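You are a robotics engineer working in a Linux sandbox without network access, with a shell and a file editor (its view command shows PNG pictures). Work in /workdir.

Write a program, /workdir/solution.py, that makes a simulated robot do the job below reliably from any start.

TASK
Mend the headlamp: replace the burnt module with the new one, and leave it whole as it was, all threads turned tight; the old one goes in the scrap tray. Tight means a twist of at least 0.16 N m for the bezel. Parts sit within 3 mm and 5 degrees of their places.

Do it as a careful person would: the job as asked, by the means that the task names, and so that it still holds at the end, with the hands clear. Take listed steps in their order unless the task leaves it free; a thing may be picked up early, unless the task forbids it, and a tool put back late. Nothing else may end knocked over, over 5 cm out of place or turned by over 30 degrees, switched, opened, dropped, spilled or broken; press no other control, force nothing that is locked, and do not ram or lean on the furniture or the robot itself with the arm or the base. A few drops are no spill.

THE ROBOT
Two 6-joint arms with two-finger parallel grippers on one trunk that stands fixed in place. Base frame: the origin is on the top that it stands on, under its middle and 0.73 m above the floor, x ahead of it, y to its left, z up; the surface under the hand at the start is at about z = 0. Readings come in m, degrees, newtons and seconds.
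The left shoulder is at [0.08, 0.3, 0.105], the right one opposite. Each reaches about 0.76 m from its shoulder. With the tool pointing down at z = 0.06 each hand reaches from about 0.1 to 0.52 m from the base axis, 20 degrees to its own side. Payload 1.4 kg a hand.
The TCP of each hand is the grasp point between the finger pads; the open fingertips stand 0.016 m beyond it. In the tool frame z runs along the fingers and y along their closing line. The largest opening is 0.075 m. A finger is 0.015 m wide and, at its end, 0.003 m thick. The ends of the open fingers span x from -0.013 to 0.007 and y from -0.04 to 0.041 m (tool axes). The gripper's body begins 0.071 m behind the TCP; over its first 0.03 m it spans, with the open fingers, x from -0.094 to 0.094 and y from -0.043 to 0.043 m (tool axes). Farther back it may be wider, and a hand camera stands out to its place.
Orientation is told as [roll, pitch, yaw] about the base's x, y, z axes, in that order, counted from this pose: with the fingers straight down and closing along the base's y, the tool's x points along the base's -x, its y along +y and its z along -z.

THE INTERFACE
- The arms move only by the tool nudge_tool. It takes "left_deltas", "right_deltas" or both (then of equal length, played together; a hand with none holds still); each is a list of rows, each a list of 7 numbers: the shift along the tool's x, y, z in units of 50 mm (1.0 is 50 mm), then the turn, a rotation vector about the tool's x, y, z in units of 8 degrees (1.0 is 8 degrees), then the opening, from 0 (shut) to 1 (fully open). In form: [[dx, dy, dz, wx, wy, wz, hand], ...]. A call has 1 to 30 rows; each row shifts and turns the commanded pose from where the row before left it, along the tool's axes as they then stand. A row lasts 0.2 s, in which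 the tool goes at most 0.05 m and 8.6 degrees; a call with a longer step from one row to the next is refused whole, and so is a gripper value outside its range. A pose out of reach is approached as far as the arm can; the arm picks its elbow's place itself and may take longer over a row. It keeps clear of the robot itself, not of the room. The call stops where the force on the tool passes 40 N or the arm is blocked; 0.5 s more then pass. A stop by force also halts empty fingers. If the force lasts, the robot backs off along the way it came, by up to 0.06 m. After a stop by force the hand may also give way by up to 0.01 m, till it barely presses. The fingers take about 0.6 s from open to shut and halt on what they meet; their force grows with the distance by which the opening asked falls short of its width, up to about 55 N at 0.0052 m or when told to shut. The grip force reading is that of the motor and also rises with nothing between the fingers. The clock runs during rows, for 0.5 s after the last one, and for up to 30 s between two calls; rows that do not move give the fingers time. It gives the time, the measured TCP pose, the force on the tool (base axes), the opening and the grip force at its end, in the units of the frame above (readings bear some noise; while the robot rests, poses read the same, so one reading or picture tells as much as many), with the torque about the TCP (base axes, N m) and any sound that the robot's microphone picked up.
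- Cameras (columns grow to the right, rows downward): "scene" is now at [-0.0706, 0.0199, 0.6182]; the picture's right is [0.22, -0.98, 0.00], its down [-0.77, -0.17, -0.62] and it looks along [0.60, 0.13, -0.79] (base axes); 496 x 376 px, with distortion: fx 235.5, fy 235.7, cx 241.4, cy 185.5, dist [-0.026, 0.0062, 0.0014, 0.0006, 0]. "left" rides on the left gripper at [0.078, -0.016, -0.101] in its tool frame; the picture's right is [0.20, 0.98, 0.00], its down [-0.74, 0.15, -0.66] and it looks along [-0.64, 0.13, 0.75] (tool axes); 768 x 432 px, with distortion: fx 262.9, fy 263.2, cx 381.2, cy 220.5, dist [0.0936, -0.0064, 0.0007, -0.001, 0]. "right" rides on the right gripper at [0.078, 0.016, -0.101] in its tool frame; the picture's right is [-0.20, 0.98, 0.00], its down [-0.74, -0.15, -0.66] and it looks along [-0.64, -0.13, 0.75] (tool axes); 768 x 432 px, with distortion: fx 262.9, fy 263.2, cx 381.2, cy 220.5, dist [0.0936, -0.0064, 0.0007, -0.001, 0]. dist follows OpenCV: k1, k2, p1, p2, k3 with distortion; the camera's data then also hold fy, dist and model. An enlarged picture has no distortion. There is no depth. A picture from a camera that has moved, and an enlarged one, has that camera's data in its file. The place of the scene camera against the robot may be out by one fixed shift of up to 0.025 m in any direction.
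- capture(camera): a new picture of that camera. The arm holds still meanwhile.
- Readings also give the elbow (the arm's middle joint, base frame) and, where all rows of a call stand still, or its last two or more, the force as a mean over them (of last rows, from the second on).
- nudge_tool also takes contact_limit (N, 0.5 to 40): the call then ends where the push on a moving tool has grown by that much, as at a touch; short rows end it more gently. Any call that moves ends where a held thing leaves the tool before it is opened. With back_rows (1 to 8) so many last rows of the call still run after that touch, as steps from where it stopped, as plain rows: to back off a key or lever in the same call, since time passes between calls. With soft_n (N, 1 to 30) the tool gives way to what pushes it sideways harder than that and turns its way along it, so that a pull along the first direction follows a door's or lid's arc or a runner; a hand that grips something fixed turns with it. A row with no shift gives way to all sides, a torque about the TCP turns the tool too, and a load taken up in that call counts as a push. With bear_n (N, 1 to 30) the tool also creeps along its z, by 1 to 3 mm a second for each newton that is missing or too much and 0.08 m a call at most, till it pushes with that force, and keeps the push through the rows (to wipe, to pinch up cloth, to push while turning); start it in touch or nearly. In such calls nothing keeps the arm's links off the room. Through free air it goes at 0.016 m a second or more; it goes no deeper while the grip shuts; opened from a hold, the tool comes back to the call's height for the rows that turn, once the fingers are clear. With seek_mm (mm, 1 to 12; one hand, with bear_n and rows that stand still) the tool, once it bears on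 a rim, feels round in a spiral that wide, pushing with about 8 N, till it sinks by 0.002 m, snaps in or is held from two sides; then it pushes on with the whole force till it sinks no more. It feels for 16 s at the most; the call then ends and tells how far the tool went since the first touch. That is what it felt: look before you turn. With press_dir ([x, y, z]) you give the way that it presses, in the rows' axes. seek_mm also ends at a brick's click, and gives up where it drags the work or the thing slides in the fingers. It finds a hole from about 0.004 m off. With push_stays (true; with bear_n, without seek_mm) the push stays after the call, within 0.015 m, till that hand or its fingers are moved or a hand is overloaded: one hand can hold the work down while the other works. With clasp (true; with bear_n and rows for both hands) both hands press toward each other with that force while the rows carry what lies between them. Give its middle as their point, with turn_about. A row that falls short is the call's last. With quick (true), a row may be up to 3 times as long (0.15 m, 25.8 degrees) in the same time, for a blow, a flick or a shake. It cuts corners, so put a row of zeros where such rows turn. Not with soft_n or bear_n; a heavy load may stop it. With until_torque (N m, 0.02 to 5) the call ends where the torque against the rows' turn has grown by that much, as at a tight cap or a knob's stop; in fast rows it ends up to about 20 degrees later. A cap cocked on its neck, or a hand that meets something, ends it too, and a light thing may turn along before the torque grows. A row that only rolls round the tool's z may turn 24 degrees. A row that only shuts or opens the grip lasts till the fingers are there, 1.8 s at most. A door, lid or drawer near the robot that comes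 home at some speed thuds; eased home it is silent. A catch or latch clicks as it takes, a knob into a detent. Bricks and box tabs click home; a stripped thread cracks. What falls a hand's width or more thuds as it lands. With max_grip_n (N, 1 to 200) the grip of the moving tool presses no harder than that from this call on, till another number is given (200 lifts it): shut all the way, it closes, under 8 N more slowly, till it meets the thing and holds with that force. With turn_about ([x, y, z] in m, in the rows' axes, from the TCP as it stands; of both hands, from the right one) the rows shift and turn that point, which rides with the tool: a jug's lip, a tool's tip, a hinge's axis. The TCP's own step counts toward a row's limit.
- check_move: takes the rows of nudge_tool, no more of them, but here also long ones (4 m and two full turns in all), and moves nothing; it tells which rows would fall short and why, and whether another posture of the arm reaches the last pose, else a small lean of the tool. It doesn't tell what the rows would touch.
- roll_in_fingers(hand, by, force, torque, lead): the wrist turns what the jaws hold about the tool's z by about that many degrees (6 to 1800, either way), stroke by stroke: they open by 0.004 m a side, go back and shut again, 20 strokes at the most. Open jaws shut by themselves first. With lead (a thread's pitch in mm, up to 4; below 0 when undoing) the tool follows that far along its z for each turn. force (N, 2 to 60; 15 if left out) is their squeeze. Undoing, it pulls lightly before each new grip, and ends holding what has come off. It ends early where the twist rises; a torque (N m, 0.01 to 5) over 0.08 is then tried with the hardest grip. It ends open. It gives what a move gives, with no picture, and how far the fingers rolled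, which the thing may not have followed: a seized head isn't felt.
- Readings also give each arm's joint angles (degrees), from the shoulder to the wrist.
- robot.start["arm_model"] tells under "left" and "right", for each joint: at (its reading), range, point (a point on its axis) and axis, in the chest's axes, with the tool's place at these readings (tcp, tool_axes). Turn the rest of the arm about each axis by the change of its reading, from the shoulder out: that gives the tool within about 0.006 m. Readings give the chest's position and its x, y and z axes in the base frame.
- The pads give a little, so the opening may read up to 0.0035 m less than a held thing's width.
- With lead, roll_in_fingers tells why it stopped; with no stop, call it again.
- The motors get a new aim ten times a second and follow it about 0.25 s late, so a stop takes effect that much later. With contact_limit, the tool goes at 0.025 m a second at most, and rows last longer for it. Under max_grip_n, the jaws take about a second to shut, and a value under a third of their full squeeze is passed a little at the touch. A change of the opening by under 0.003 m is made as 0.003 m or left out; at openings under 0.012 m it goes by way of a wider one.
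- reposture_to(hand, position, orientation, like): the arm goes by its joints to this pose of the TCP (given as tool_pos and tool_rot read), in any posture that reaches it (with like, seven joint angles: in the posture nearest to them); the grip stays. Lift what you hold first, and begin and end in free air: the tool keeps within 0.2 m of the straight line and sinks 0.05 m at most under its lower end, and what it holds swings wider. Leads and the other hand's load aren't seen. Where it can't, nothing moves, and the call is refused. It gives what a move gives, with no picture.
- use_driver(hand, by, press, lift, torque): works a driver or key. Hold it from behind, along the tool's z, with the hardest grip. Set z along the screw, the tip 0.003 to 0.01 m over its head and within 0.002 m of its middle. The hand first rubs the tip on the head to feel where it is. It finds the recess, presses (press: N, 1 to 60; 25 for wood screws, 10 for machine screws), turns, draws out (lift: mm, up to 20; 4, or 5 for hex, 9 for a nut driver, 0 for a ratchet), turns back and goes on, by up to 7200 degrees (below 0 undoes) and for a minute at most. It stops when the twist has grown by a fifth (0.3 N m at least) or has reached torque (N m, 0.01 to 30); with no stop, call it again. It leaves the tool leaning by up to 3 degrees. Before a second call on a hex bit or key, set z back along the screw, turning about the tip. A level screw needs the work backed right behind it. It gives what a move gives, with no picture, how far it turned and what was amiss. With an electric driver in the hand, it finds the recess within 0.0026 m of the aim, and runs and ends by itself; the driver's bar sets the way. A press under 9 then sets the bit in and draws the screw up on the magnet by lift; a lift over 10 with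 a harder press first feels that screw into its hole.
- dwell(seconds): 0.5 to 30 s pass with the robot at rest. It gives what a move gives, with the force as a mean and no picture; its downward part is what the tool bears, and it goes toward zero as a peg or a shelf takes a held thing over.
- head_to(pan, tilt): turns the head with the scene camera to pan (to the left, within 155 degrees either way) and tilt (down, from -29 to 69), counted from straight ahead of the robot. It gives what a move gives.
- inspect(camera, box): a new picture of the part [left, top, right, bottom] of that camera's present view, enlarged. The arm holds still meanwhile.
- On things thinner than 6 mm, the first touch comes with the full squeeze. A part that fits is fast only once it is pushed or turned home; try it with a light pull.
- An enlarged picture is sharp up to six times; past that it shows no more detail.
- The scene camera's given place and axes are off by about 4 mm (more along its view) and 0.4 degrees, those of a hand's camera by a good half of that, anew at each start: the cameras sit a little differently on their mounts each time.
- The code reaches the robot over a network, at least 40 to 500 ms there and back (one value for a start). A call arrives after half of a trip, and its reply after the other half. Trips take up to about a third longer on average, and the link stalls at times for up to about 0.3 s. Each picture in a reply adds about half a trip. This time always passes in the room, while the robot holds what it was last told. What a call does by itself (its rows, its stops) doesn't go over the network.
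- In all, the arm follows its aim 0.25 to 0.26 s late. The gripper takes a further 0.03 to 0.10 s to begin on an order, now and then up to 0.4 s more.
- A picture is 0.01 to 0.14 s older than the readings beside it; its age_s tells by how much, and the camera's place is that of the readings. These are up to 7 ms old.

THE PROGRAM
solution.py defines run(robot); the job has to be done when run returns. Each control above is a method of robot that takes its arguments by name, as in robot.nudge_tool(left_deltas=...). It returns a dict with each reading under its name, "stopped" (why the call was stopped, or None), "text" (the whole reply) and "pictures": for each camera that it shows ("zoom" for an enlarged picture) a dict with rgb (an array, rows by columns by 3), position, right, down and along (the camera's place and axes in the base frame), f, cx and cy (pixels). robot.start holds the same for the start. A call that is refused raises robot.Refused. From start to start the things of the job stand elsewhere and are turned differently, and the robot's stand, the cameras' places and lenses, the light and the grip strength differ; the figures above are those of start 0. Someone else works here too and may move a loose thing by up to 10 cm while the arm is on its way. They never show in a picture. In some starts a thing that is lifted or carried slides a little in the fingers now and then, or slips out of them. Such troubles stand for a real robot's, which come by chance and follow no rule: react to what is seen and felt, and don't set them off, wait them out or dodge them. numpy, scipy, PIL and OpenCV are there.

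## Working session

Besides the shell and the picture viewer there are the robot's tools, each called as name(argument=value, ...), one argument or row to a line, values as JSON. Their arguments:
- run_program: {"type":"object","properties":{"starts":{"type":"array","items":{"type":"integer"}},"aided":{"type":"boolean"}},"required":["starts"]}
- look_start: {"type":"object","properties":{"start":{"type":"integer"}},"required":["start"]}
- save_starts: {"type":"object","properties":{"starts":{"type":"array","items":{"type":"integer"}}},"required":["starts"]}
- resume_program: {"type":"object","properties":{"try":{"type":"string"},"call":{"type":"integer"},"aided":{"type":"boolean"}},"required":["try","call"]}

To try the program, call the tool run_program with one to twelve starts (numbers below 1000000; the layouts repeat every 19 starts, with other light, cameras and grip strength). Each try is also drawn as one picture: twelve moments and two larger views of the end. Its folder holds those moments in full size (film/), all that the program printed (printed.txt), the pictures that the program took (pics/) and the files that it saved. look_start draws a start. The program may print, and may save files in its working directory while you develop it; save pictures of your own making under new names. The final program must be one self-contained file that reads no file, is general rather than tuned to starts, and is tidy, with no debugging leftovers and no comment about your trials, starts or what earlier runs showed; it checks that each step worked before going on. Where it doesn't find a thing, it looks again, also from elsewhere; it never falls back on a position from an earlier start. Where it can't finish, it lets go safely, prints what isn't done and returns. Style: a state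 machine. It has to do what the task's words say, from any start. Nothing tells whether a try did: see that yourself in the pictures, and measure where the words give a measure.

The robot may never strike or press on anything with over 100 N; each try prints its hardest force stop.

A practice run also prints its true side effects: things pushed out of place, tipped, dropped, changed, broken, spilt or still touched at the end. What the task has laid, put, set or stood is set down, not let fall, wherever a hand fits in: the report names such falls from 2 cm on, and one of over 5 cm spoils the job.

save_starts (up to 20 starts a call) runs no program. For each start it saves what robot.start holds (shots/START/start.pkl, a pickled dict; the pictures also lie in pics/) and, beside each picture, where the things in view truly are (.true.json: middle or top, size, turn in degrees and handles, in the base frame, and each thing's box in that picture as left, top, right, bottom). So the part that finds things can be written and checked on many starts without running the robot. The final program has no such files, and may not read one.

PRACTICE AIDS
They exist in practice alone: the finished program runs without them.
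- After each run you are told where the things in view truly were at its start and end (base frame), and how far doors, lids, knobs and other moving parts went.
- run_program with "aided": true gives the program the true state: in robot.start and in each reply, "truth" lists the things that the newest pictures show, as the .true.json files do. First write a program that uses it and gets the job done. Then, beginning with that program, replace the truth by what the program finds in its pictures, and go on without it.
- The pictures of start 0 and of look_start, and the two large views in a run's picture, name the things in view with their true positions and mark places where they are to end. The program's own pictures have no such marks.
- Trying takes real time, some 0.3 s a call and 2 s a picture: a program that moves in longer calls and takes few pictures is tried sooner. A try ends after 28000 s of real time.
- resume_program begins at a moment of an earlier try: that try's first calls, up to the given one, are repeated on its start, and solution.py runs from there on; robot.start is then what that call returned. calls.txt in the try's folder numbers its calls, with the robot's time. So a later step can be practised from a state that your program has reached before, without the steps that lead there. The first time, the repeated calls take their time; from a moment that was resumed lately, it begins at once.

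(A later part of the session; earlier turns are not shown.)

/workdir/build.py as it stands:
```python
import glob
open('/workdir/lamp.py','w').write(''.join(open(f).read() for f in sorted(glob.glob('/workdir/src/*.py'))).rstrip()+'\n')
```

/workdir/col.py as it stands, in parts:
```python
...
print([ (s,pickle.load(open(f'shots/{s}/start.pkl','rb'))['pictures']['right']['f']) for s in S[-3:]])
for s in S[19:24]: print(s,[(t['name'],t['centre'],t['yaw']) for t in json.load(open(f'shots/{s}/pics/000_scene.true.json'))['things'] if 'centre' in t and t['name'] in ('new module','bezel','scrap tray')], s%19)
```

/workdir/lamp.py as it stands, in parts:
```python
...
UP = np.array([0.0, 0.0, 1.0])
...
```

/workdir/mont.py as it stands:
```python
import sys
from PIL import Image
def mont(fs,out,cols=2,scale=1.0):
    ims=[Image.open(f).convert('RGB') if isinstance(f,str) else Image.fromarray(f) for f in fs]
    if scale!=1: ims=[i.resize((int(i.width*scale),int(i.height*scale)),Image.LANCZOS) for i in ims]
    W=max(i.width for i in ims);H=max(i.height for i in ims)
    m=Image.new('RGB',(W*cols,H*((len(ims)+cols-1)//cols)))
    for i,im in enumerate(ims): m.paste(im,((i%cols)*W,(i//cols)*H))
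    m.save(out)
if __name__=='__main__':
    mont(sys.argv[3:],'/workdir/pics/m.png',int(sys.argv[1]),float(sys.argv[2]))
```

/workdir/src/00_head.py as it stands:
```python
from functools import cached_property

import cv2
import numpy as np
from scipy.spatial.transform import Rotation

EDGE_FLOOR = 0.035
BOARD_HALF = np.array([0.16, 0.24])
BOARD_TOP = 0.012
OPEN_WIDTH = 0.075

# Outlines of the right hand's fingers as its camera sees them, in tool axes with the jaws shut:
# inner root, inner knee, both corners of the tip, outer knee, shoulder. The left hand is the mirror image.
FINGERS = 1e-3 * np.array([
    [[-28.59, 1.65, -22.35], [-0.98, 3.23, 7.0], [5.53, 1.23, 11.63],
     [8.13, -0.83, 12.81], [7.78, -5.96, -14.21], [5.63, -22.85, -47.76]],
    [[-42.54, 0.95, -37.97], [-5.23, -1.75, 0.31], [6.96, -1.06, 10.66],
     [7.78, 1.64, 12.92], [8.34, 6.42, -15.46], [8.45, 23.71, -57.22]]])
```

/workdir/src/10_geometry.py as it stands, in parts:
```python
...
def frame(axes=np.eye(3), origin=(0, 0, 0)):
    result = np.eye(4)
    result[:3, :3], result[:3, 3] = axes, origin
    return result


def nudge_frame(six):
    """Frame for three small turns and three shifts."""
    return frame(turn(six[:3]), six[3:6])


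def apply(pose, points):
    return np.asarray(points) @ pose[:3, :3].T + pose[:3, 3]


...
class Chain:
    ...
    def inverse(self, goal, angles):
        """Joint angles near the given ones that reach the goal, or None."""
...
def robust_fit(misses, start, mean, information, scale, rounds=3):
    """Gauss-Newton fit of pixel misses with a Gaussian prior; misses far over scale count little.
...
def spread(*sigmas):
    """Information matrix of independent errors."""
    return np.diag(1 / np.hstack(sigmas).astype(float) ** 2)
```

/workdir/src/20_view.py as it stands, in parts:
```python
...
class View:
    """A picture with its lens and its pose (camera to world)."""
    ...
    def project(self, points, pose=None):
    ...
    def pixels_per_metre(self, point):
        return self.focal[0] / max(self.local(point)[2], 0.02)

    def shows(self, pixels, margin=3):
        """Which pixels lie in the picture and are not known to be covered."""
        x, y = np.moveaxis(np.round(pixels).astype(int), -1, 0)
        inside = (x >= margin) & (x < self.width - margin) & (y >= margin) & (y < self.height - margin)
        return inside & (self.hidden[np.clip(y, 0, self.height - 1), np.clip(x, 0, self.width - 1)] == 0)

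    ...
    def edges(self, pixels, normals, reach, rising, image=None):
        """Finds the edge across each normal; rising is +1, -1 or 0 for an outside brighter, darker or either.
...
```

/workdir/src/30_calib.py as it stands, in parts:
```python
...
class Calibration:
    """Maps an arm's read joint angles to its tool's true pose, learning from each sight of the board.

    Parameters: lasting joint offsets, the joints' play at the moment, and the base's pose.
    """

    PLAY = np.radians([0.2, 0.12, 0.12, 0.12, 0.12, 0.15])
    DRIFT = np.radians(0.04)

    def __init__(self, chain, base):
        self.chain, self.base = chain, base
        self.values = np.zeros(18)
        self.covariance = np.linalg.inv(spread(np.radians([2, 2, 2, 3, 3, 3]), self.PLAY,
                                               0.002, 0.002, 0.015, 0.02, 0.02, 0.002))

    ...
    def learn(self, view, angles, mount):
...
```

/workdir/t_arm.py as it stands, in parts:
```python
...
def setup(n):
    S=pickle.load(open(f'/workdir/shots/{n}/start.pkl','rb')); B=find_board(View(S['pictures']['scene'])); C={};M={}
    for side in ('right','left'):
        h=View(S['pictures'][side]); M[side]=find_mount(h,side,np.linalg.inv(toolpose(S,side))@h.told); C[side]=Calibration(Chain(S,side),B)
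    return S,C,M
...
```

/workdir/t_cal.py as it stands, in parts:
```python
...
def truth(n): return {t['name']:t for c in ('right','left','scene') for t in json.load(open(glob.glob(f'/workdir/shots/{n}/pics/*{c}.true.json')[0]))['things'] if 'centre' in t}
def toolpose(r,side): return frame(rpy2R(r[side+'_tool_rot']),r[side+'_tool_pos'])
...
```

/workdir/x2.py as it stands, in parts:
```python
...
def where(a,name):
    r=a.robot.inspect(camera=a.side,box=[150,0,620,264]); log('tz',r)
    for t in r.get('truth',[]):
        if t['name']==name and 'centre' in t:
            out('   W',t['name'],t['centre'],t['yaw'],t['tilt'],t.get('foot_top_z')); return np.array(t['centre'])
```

```bash
cd /workdir; cat > lst.py <<'E'
import pickle,sys,numpy as np
for run in sys.argv[1:]:
    L=pickle.load(open(f'runs/{run}/log.pkl','rb'))
    print(run,len(L),[(i,l['tag']) for i,l in enumerate(L) if l['pictures']])
E
python3 lst.py 008_start6 009_start6 011_start6 014_start6 015_start6 016_start6 017_start6 018_start6; cat solution.py | head -60
```

```text
008_start6 75 [(2, 'pic'), (4, 'pic'), (6, 'pic'), (8, 'pic'), (10, 'pic'), (13, 'pic'), (17, 'tz'), (19, 'pic'), (22, 'pic'), (26, 'tz'), (28, 'pic'), (31, 'pic'), (35, 'tz'), (37, 'pic'), (40, 'pic'), (44, 'tz'), (46, 'pic'), (49, 'pic'), (53, 'tz'), (55, 'pic'), (58, 'pic'), (62, 'tz'), (64, 'pic'), (67, 'pic'), (71, 'tz'), (73, 'pic')]
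009_start6 30 [(2, 'tz'), (4, 'tz'), (6, 'tz'), (8, 'tz'), (10, 'tz'), (12, 'tz'), (13, 'sz'), (17, 'tz'), (20, 'tz'), (21, 'sz'), (23, 'pic'), (24, 'z'), (27, 'pic'), (28, 'z'), (29, 'tz')]
011_start6 41 [(9, 'tz'), (10, 'pic'), (11, 'z'), (15, 'tz'), (16, 'pic'), (17, 'z'), (19, 'pic'), (22, 'pic'), (23, 'z'), (26, 'tz'), (27, 'pic'), (28, 'z'), (30, 'tz'), (31, 'pic'), (32, 'z'), (35, 'pic'), (36, 'z'), (37, 'sz'), (39, 'pic'), (40, 'z')]
014_start6 61 [(3, 'tz'), (4, 'pic'), (5, 'z'), (7, 'tz'), (8, 'pic'), (9, 'z'), (11, 'pic'), (12, 'z'), (15, 'tz'), (16, 'pic'), (17, 'z'), (19, 'tz'), (23, 'tz'), (24, 'pic'), (25, 'z'), (27, 'tz'), (31, 'tz'), (32, 'pic'), (33, 'z'), (35, 'tz'), (39, 'tz'), (40, 'pic'), (41, 'z'), (43, 'tz'), (47, 'tz'), (48, 'pic'), (49, 'z'), (51, 'tz'), (55, 'tz'), (56, 'pic'), (57, 'z'), (59, 'tz')]
015_start6 96 [(3, 'tz'), (6, 'pic'), (7, 'z'), (14, 'pic'), (15, 'z'), (16, 'tz'), (19, 'tz'), (20, 'pic'), (21, 'z'), (23, 'tz'), (27, 'tz'), (28, 'pic'), (29, 'z'), (31, 'tz'), (35, 'tz'), (36, 'pic'), (37, 'z'), (39, 'tz'), (43, 'tz'), (44, 'pic'), (45, 'z'), (47, 'tz'), (51, 'tz'), (52, 'pic'), (53, 'z'), (55, 'tz'), (59, 'tz'), (60, 'pic'), (61, 'z'), (63, 'tz'), (67, 'tz'), (68, 'pic'), (69, 'z'), (71, 'tz'), (75, 'tz'), (76, 'pic'), (77, 'z'), (80, 'pic'), (81, 'z'), (84, 'pic'), (85, 'z'), (88, 'tz'), (89, 'pic'), (90, 'z'), (93, 'pic'), (94, 'z'), (95, 'tz')]
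016_start6 76 [(2, 'tz'), (4, 'tz'), (6, 'tz'), (10, 'tz'), (12, 'tz'), (14, 'tz'), (18, 'tz'), (20, 'tz'), (22, 'tz'), (26, 'tz'), (28, 'tz'), (30, 'tz'), (34, 'tz'), (36, 'tz'), (38, 'tz'), (42, 'tz'), (44, 'tz'), (46, 'tz'), (48, 'tz'), (50, 'tz'), (52, 'tz'), (54, 'tz'), (59, 'tz'), (61, 'tz'), (63, 'tz'), (68, 'tz'), (70, 'tz'), (72, 'tz')]
017_start6 87 [(1, 'tz'), (3, 'tz'), (5, 'tz'), (7, 'tz'), (9, 'tz'), (11, 'tz'), (13, 'tz'), (15, 'tz'), (17, 'tz'), (19, 'tz'), (21, 'tz'), (23, 'tz'), (25, 'tz'), (30, 'tz'), (32, 'tz'), (34, 'tz'), (36, 'tz'), (38, 'tz'), (40, 'tz'), (42, 'tz'), (44, 'tz'), (46, 'tz'), (48, 'tz'), (50, 'tz'), (52, 'tz'), (54, 'tz'), (59, 'tz'), (61, 'tz'), (63, 'tz'), (65, 'tz'), (67, 'tz'), (69, 'tz'), (71, 'tz'), (73, 'tz'), (75, 'tz'), (77, 'tz'), (79, 'tz'), (81, 'tz'), (83, 'tz')]
018_start6 75 [(2, 'tz'), (4, 'tz'), (6, 'tz'), (8, 'tz'), (10, 'tz'), (12, 'tz'), (14, 'tz'), (16, 'tz'), (18, 'tz'), (20, 'tz'), (22, 'tz'), (24, 'tz'), (27, 'tz'), (29, 'tz'), (31, 'tz'), (33, 'tz'), (35, 'tz'), (37, 'tz'), (39, 'tz'), (41, 'tz'), (43, 'tz'), (45, 'tz'), (47, 'tz'), (49, 'tz'), (52, 'tz'), (54, 'tz'), (56, 'tz'), (58, 'tz'), (60, 'tz'), (62, 'tz'), (64, 'tz'), (66, 'tz'), (68, 'tz'), (70, 'tz'), (72, 'tz'), (74, 'tz')]
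import sys,os
sys.path.insert(0,'/workdir')
from x2 import *
def run(robot):
    L=np.array([.32,-.05,0]); side='right'
    DQ=np.array([.35,.6,-.9,1.0,2.1,-.9])
    a=restore(robot,side,[.365,-.05,.012],'017_start6',DQ,[0.65,-0.23,0.55,0.04,0.04,0.03],0)
    G=np.array([.3195,-.0512,.079])
    s=-90
    for g in (20,30,45):
        a.grip(0,max_grip_n=g)
        for k in range(12):
            a.spin(G,s,s+5,turn=2.5,tag='do',hold=3); s+=5; out('e6',np.round(a.qr()[5]-a.qc[5],2)); where(a,'bezel'); note(a.r)
        save()
```

```bash
cd /workdir; cat > shw.py <<'E'
import pickle,sys,numpy as np
from mont import mont
ims=[]
for a in sys.argv[3:]:
    run,idx=a.split(':')
    L=pickle.load(open(f'runs/{run}/log.pkl','rb'))
    for i in idx.split(','):
        l=L[int(i)]; ims.append(np.asarray(next(iter(l['pictures'].values()))['rgb']).astype(np.uint8))
mont(ims,'pics/m.png',int(sys.argv[1]),float(sys.argv[2]))
E
python3 shw.py 2 1 009_start6:23,24 011_start6:10,11,22,23
```

```text
(no output)
```

View /workdir/pics/m.png

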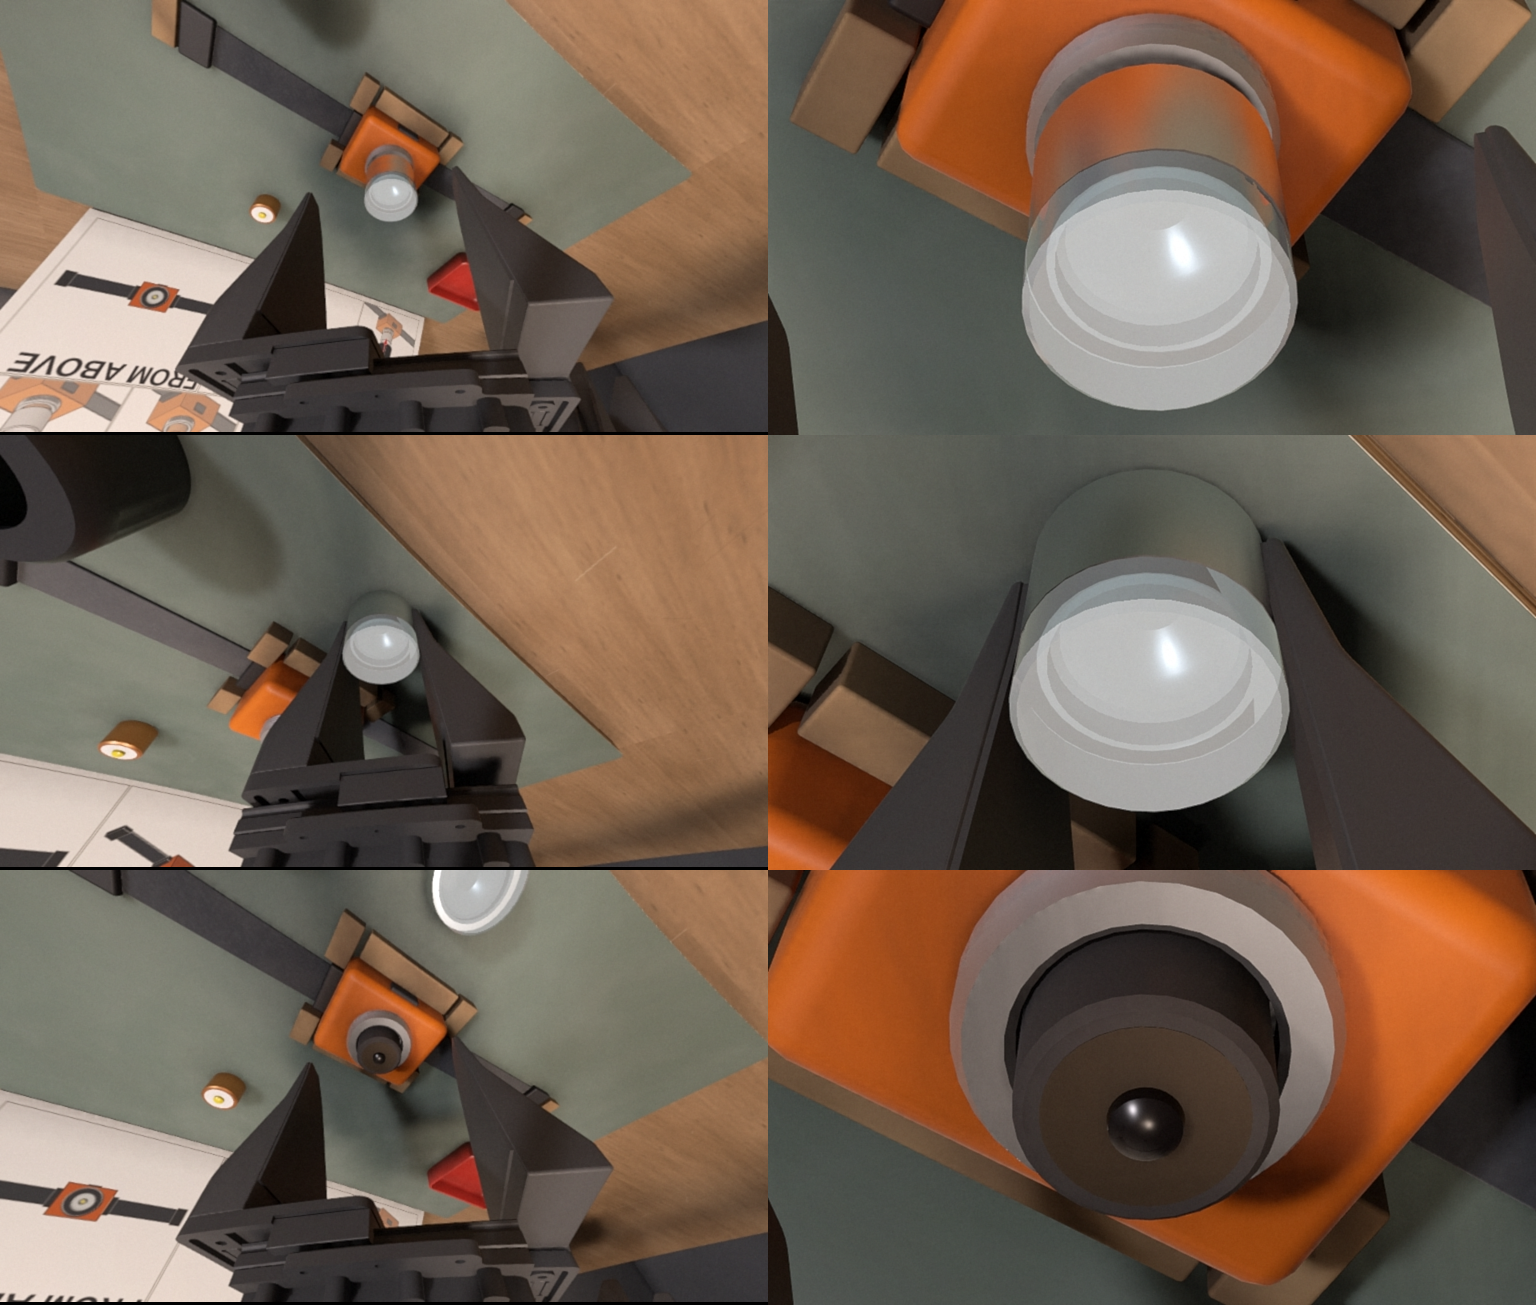

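```bash
cd /workdir; python3 shw.py 2 1 014_start6:16,17,24,25 015_start6:14,15,20,21
```

```text
(no output)
```

View /workdir/pics/m.png

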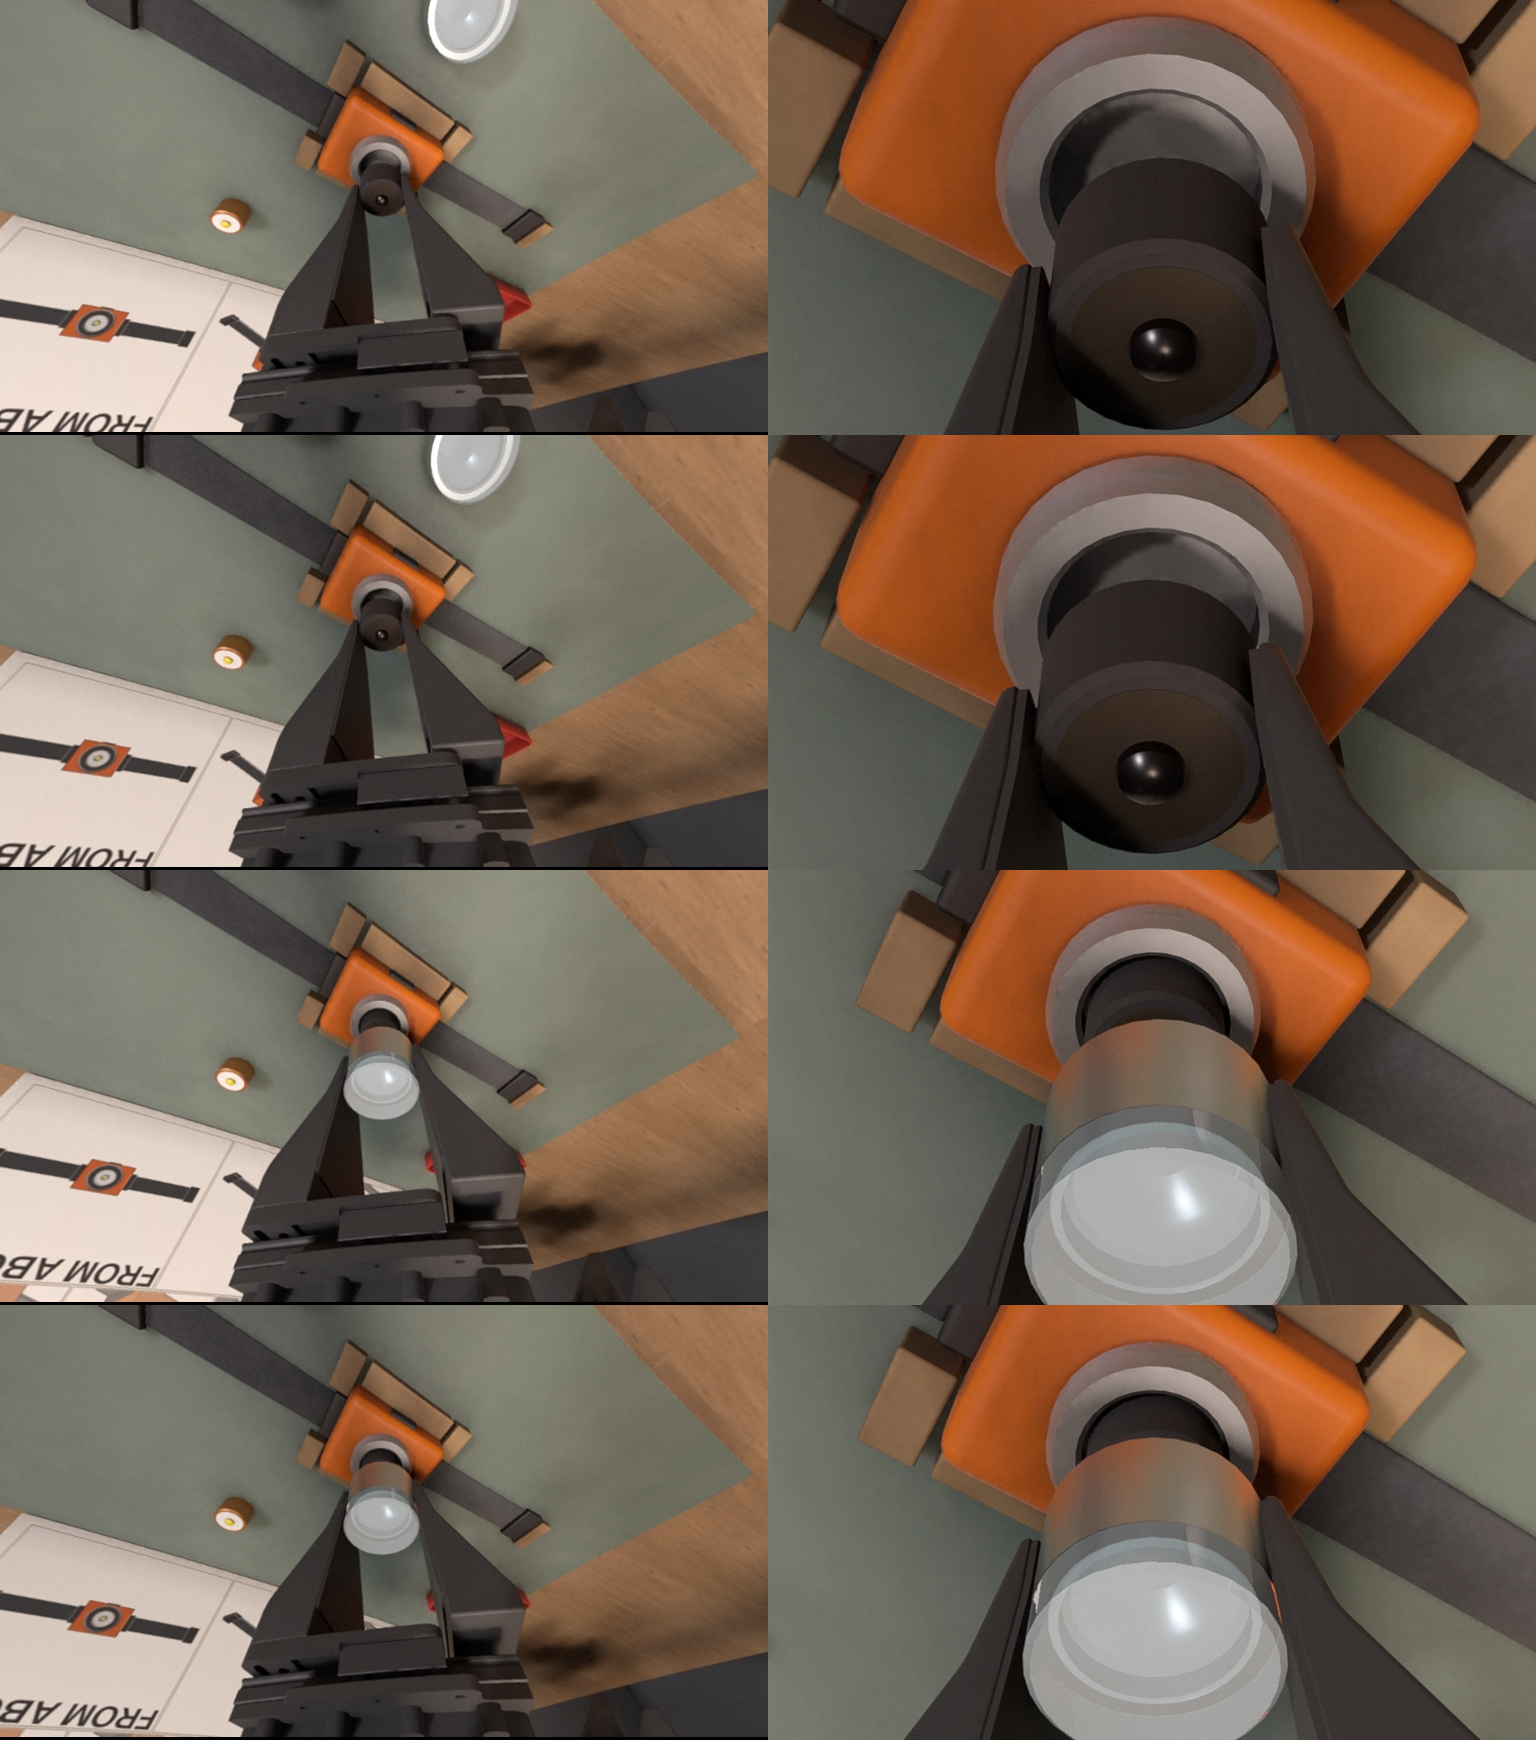

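```bash
cd /workdir; python3 shw.py 2 1 015_start6:84,85,89,90,93,94 016_start6:2,4 008_start6:10,17
```

```text
(no output)
```

View /workdir/pics/m.png

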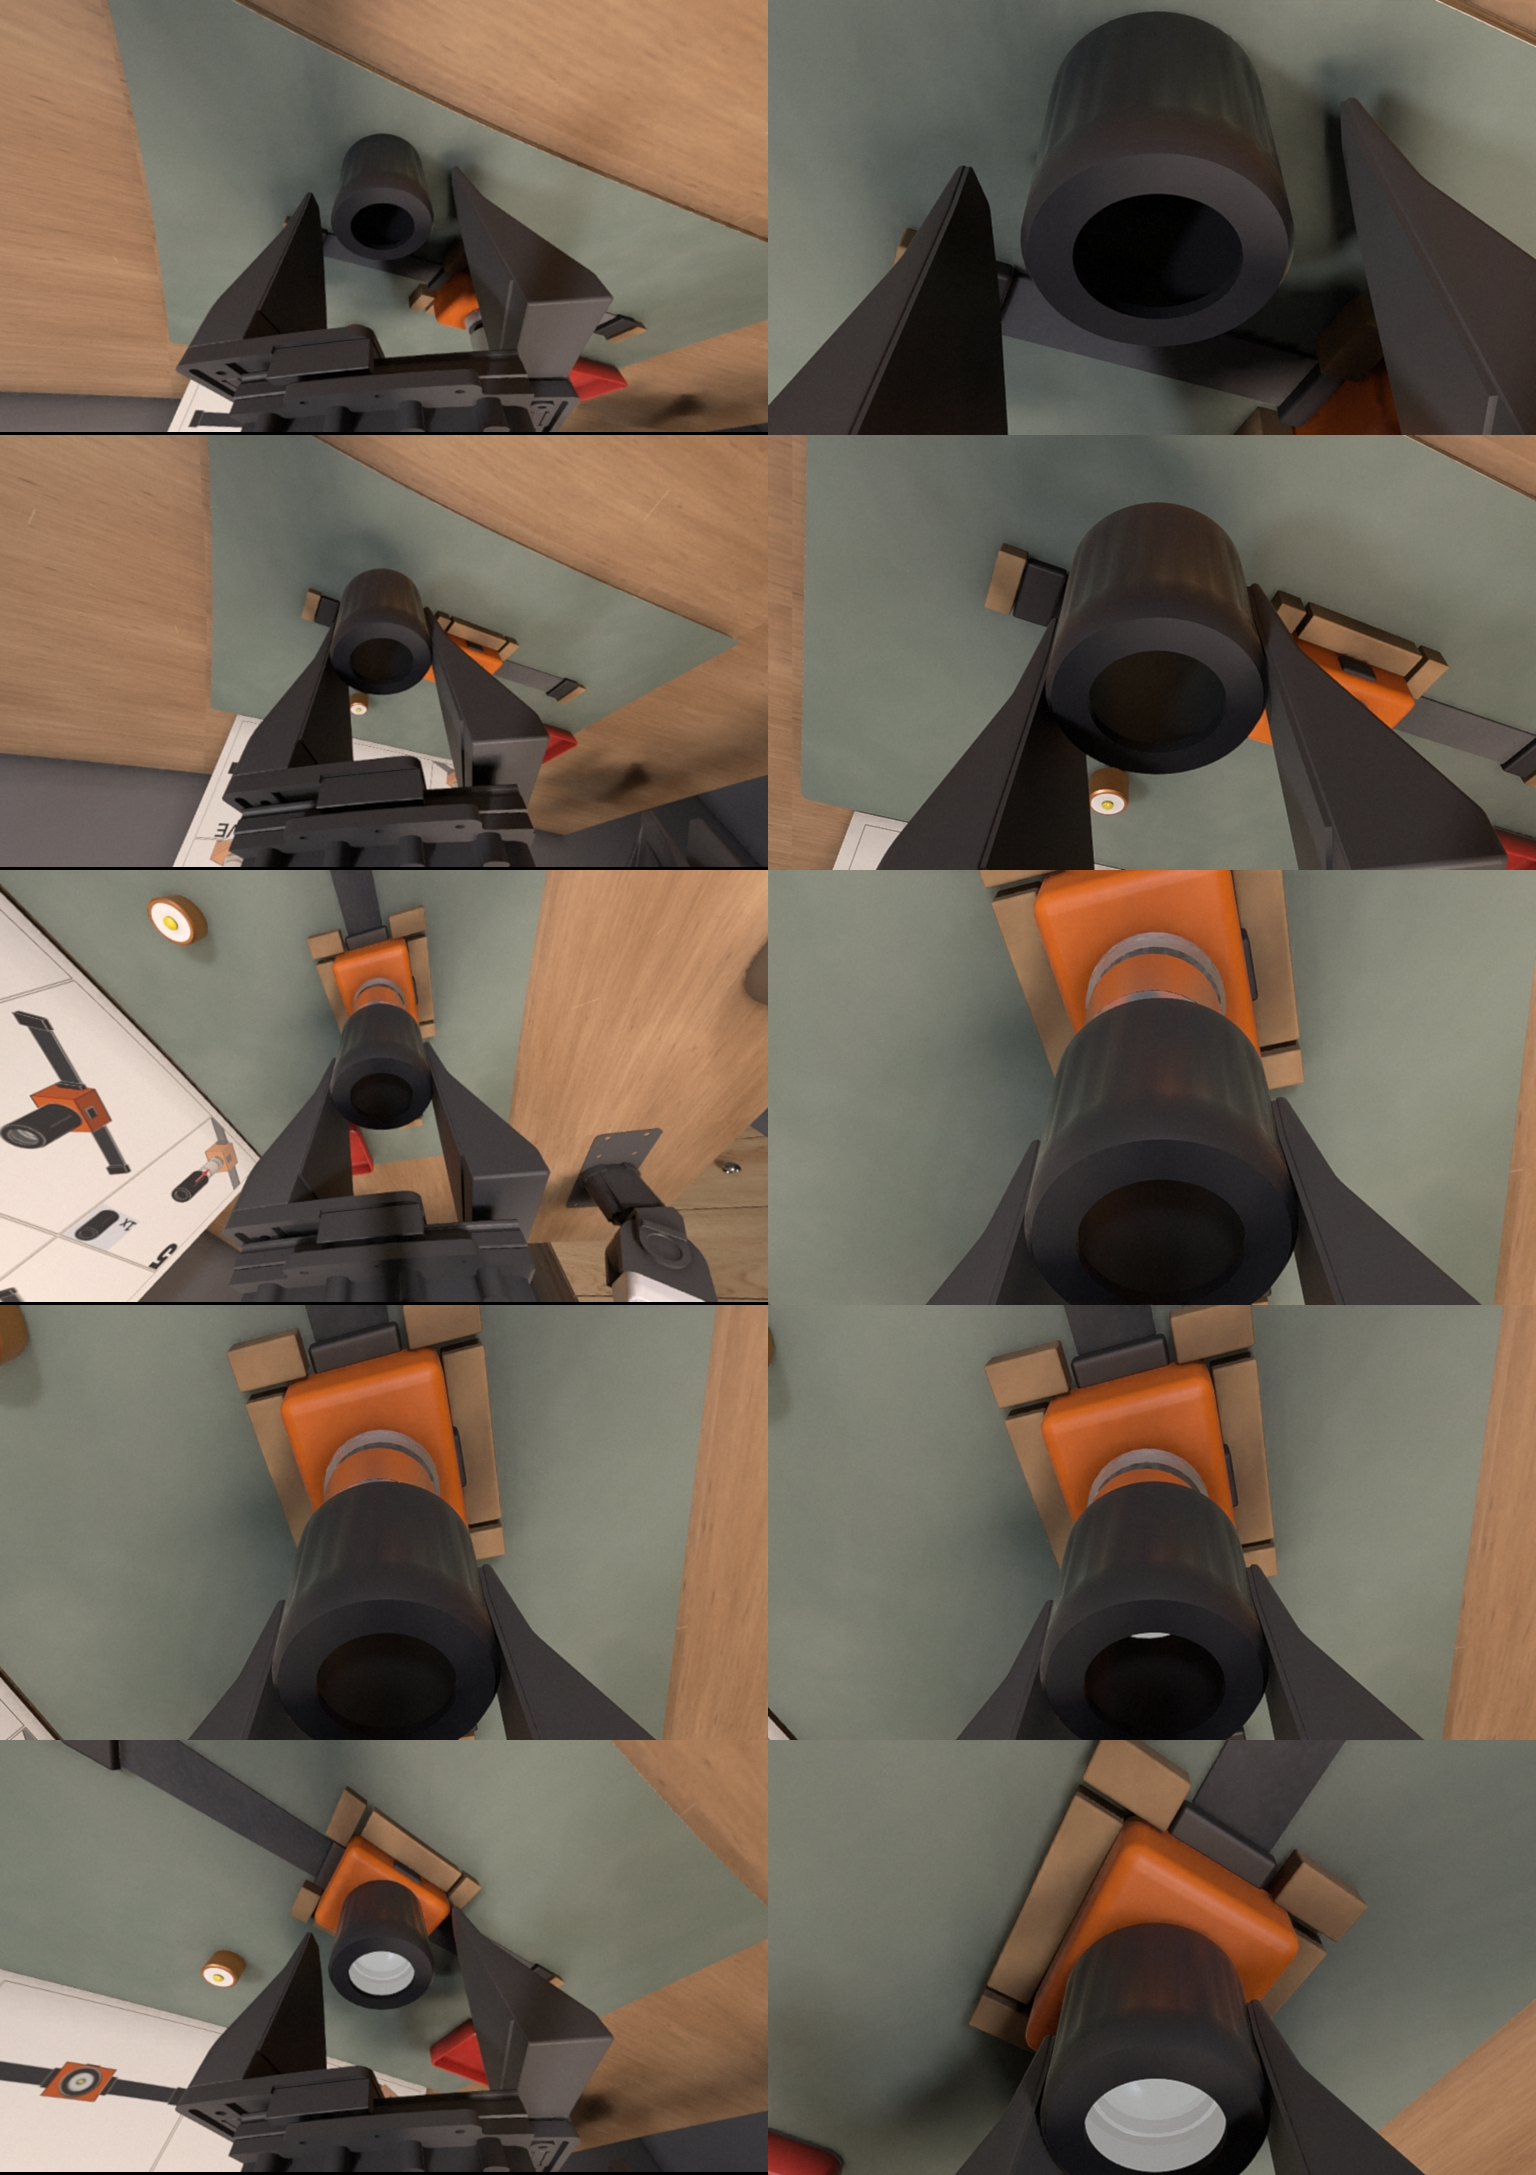

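```bash
cd /workdir; cat > src/40_parts.py <<'E'
# ---------------------------------------------------------------- the round parts

class Shape:
    """A round part whose foot is its origin; sizes are given in millimetres.

    A ring is (radius, height, arc, rising): arc says which stretch of it shows, rising is as in View.edges.
    A wall is (radius, lower height, upper height, rising) and gives the two sides of the outline.
    """

    def __init__(self, name, radius, height, rings, walls=()):
        self.name, self.radius, self.height = name, radius / 1000, height / 1000
        self.rings, self.walls = rings, walls

    def outline(self, pose, eye, count):
        """Outline seen from the eye, in the part's axes: points, (tangent, outward) pairs and polarity."""
        x, y, _ = (eye - pose[:3, 3]) @ pose[:3, :3]
        limb = np.arccos(min(0.95, self.radius / max(np.hypot(x, y), 1e-6)))
        arcs = {"near": (-limb, limb), "far": (limb, 2 * np.pi - limb), "all": (-np.pi, np.pi)}
        rows = []
        for radius, height, arc, rising in self.rings:
            low, high = arcs[arc]
            steps = int(count * (high - low) * np.sqrt(radius / 15))
            rows += [(radius, height, low + (high - low) * (i + 0.5) / steps, 0, rising) for i in range(steps)]
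        for radius, low, high, rising in self.walls:
            steps = max(2, int(count * (high - low) / 20))
            rows += [(radius, height, angle, 1, rising)
                     for height in np.linspace(low, high, steps) for angle in (-limb, limb)]
        radius, height, angle, upright, rising = np.transpose(rows)
        angle += np.arctan2(y, x)
        outward = np.stack([np.cos(angle), np.sin(angle), 0 * angle], 1)
        tangent = np.where(upright[:, None], UP, np.cross(UP, outward))
        return (radius[:, None] * outward + height[:, None] * UP) / 1000, np.stack([tangent, outward], 1), rising

    def hull(self, pose):
        angles = np.linspace(0, 2 * np.pi, 24)
        return apply(pose, [(self.radius * np.cos(a), self.radius * np.sin(a), z)
                            for a in angles for z in (0, self.height)])

    def spot(self, view, pose, shifts):
        """Tries the part at each shift from the pose; returns the best pose and its support."""
        points, ways, rising = self.outline(pose, view.pose[:3, 3], 5)
        points = apply(pose, points)
        normals = view.normals(points, ways @ pose[:3, :3].T)[1]
        support = view.support(view.project(points + shifts[:, None]), normals, rising)
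        return frame(origin=shifts[support.argmax()]) @ pose, support.max()

    def fit(self, view, pose, tilt, rise):
        """Draws the outline onto the picture's edges, with the given doubt in tilt and height.

        Returns the pose and the share of the outline that lies on edges.
        """
        information = spread(tilt, tilt, 1e-3, 0.01, 0.01, rise)
        values, fine = np.zeros(6), view.pixels_per_metre(pose[:3, 3]) / 1000
        for reach in np.maximum(2, fine * np.array([1.2, 0.8, 0.5, 0.35])):
            now = pose @ nudge_frame(values)
            points, ways, rising = self.outline(now, view.pose[:3, 3], 14)
            pixels, normals = view.normals(apply(now, points), ways @ now[:3, :3].T)
            found, clear = view.edges(pixels, normals, reach, rising)
            values, _, miss = robust_fit(
                lambda x: np.sum((view.project(apply(pose @ nudge_frame(x), points)) - found) * normals, 1)[clear],
                values, np.zeros(6), information, reach / 3)
        shown = max(view.shows(pixels).sum(), 0.3 * len(pixels))
        return pose @ nudge_frame(values), np.sum(np.abs(miss) < reach / 2) / shown


NECK = Shape("neck", 19, 7, [(19.0, 0, "near", 0), (17.5, 7, "near", 0), (13.75, 7, "all", 1)])
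OLD_MODULE = Shape("burnt module", 12, 18, [(12, 17, "far", 1), (9.5, 18, "all", 0), (12, 0, "near", 1)],
                   [(12, 2, 15, 1)])
NEW_MODULE = Shape("new module", 12, 18, [(12, 17, "far", 0), (9.5, 18, "all", -1), (12, 0, "near", 0)],
                   [(12, 2, 15, 0)])
OPTICS = Shape("reflector and lens", 17.5, 33, [(17.5, 33, "all", -1), (17.5, 23, "near", 0), (17.5, 0, "near", 0)],
               [(17.5, 2, 22, 0)])
BEZEL = Shape("bezel", 23.5, 48.5, [(23.5, 0, "near", 1), (13.5, 48.5, "all", 0), (23.5, 45, "far", 1)],
              [(23.5, 3, 40, 1)])


E
sed -i 's/BOARD_HALF = np.array(\[0.16, 0.24\])/BOARD_HALF = np.array([0.1605, 0.2405])/' src/00_head.py
sed -i 's/PLAY = np.radians(\[0.2, 0.12, 0.12, 0.12, 0.12, 0.15\])/PLAY = np.radians([0.17, 0.08, 0.08, 0.08, 0.08, 0.1])/' src/30_calib.py
python3 build.py
cat > ds.py <<'E'
from t_arm import *
S,C,M=setup(6); c=C['right']; T=truth(6); Bc=np.array([*T['headlamp board']['centre'][:2],0]); print(Bc)
D={}
for run in ('008','009','011','014','015','016','017','018'):
    L=pickle.load(open(f'runs/{run}_start6/log.pkl','rb')); last=None; tr=None
    for i,l in enumerate(L):
        if 'right_tool_pos' in l: last=l
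        if 'right' in l['pictures'] or ('zoom' in l['pictures'] and l['tag']!='sz'):
            if last is None: continue
            q=c.chain.inverse(toolpose(last,'right'),np.radians(np.array(last['right_joint angles'])[J]))
            p=next(iter(l['pictures'].values())); ok=None
            if 'right' in l['pictures']: v=View(p); ok=c.learn(v,q,M['right'])
            tool=c.tool(q)
            D[run,i]=dict(pic=p,tool=tool,cam=tool@M['right'],w=last['right_gripper_width'],tag=l['tag'],ok=ok,truth={t['name']:t for t in l.get('truth',[]) if 'centre' in t})
            if ok is not None: print(run,i,ok,(tool[:3,3]+Bc)*1000,last['right_gripper_width'])
pickle.dump(D,open('ds6.pkl','wb'))
E
python3 ds.py
```

```text
[ 0.36 -0.05  0.  ]
008 2 True [321.03 -50.4  147.73] 0.075
008 4 True [320.12 -49.54 119.13] 0.075
008 6 True [319.99 -48.7  116.5 ] 0.075
008 8 True [318.19 -50.09  69.18] 0.075
008 10 True [318.54 -49.91  70.57] 0.075
008 13 True [318.81 -49.24  73.98] 0.075
008 19 True [319.7  -51.29  75.46] 0.075
008 22 True [318.48 -45.17  75.38] 0.075
008 28 True [321.17 -54.08  76.57] 0.075
008 31 True [318.28 -45.32  76.13] 0.075
008 37 True [320.72 -54.91  75.2 ] 0.075
008 40 True [319.72 -44.84  74.77] 0.075
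008 46 True [321.15 -54.53  75.41] 0.0746
008 49 True [319.  -44.9  75.2] 0.0746
008 55 True [321.62 -54.56  76.75] 0.0746
008 58 True [318.   -44.23  75.44] 0.0746
008 64 True [321.65 -55.57  75.48] 0.0745
008 67 True [317.66 -45.33  74.97] 0.0745
008 73 True [321.56 -55.97  74.17] 0.0746
009 23 True [302.87 -68.1  123.62] 0.075
009 27 True [269.02 -98.84  67.58] 0.075
011 10 True [239.44 -53.07  31.77] 0.0337
011 16 True [241.62 -50.33 100.96] 0.0746
011 19 True [320.7  -47.43 101.4 ] 0.0746
011 22 True [319.78 -48.4   76.34] 0.0746
011 27 True [318.03 -50.91  64.34] 0.0362
011 31 True [319.16 -50.27  75.88] 0.036
011 35 True [346.33 -23.34  86.25] 0.036
011 39 True [284.78 -84.46  80.74] 0.036
014 4 True [318.   -49.91  68.3 ] 0.023
014 8 True [319.96 -48.38  83.85] 0.023
014 11 True [319.65 -48.07 110.4 ] 0.023
014 16 True [318.66 -48.73  85.36] 0.023
014 24 True [317.5  -50.66  85.34] 0.023
014 32 True [318.9  -48.31  84.57] 0.023
014 40 True [321.25 -46.16  85.57] 0.023
014 48 True [320.6  -49.9   85.11] 0.023
014 56 True [318.2  -47.66  84.25] 0.023
015 6 True [238.55 -54.41  59.17] 0.075
015 14 True [319.71 -47.51  97.31] 0.0337
015 20 True [319.66 -48.5   91.53] 0.0337
015 28 True [315.89 -51.79  91.66] 0.0337
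015 36 True [316.24 -48.08  91.32] 0.0337
015 44 True [318.84 -47.72  93.55] 0.0337
015 52 True [321.45 -51.97  92.59] 0.0337
015 60 True [315.42 -53.44  92.86] 0.0337
015 68 True [318.84 -50.27  91.07] 0.0337
015 76 True [319.57 -49.1  122.12] 0.0746
015 80 True [ 250.26 -168.74   84.91] 0.0746
015 84 True [ 249.53 -168.74   45.49] 0.0746
015 89 True [ 251.21 -167.05  129.33] 0.0457
015 93 True [318.62 -48.3  126.41] 0.0457
```

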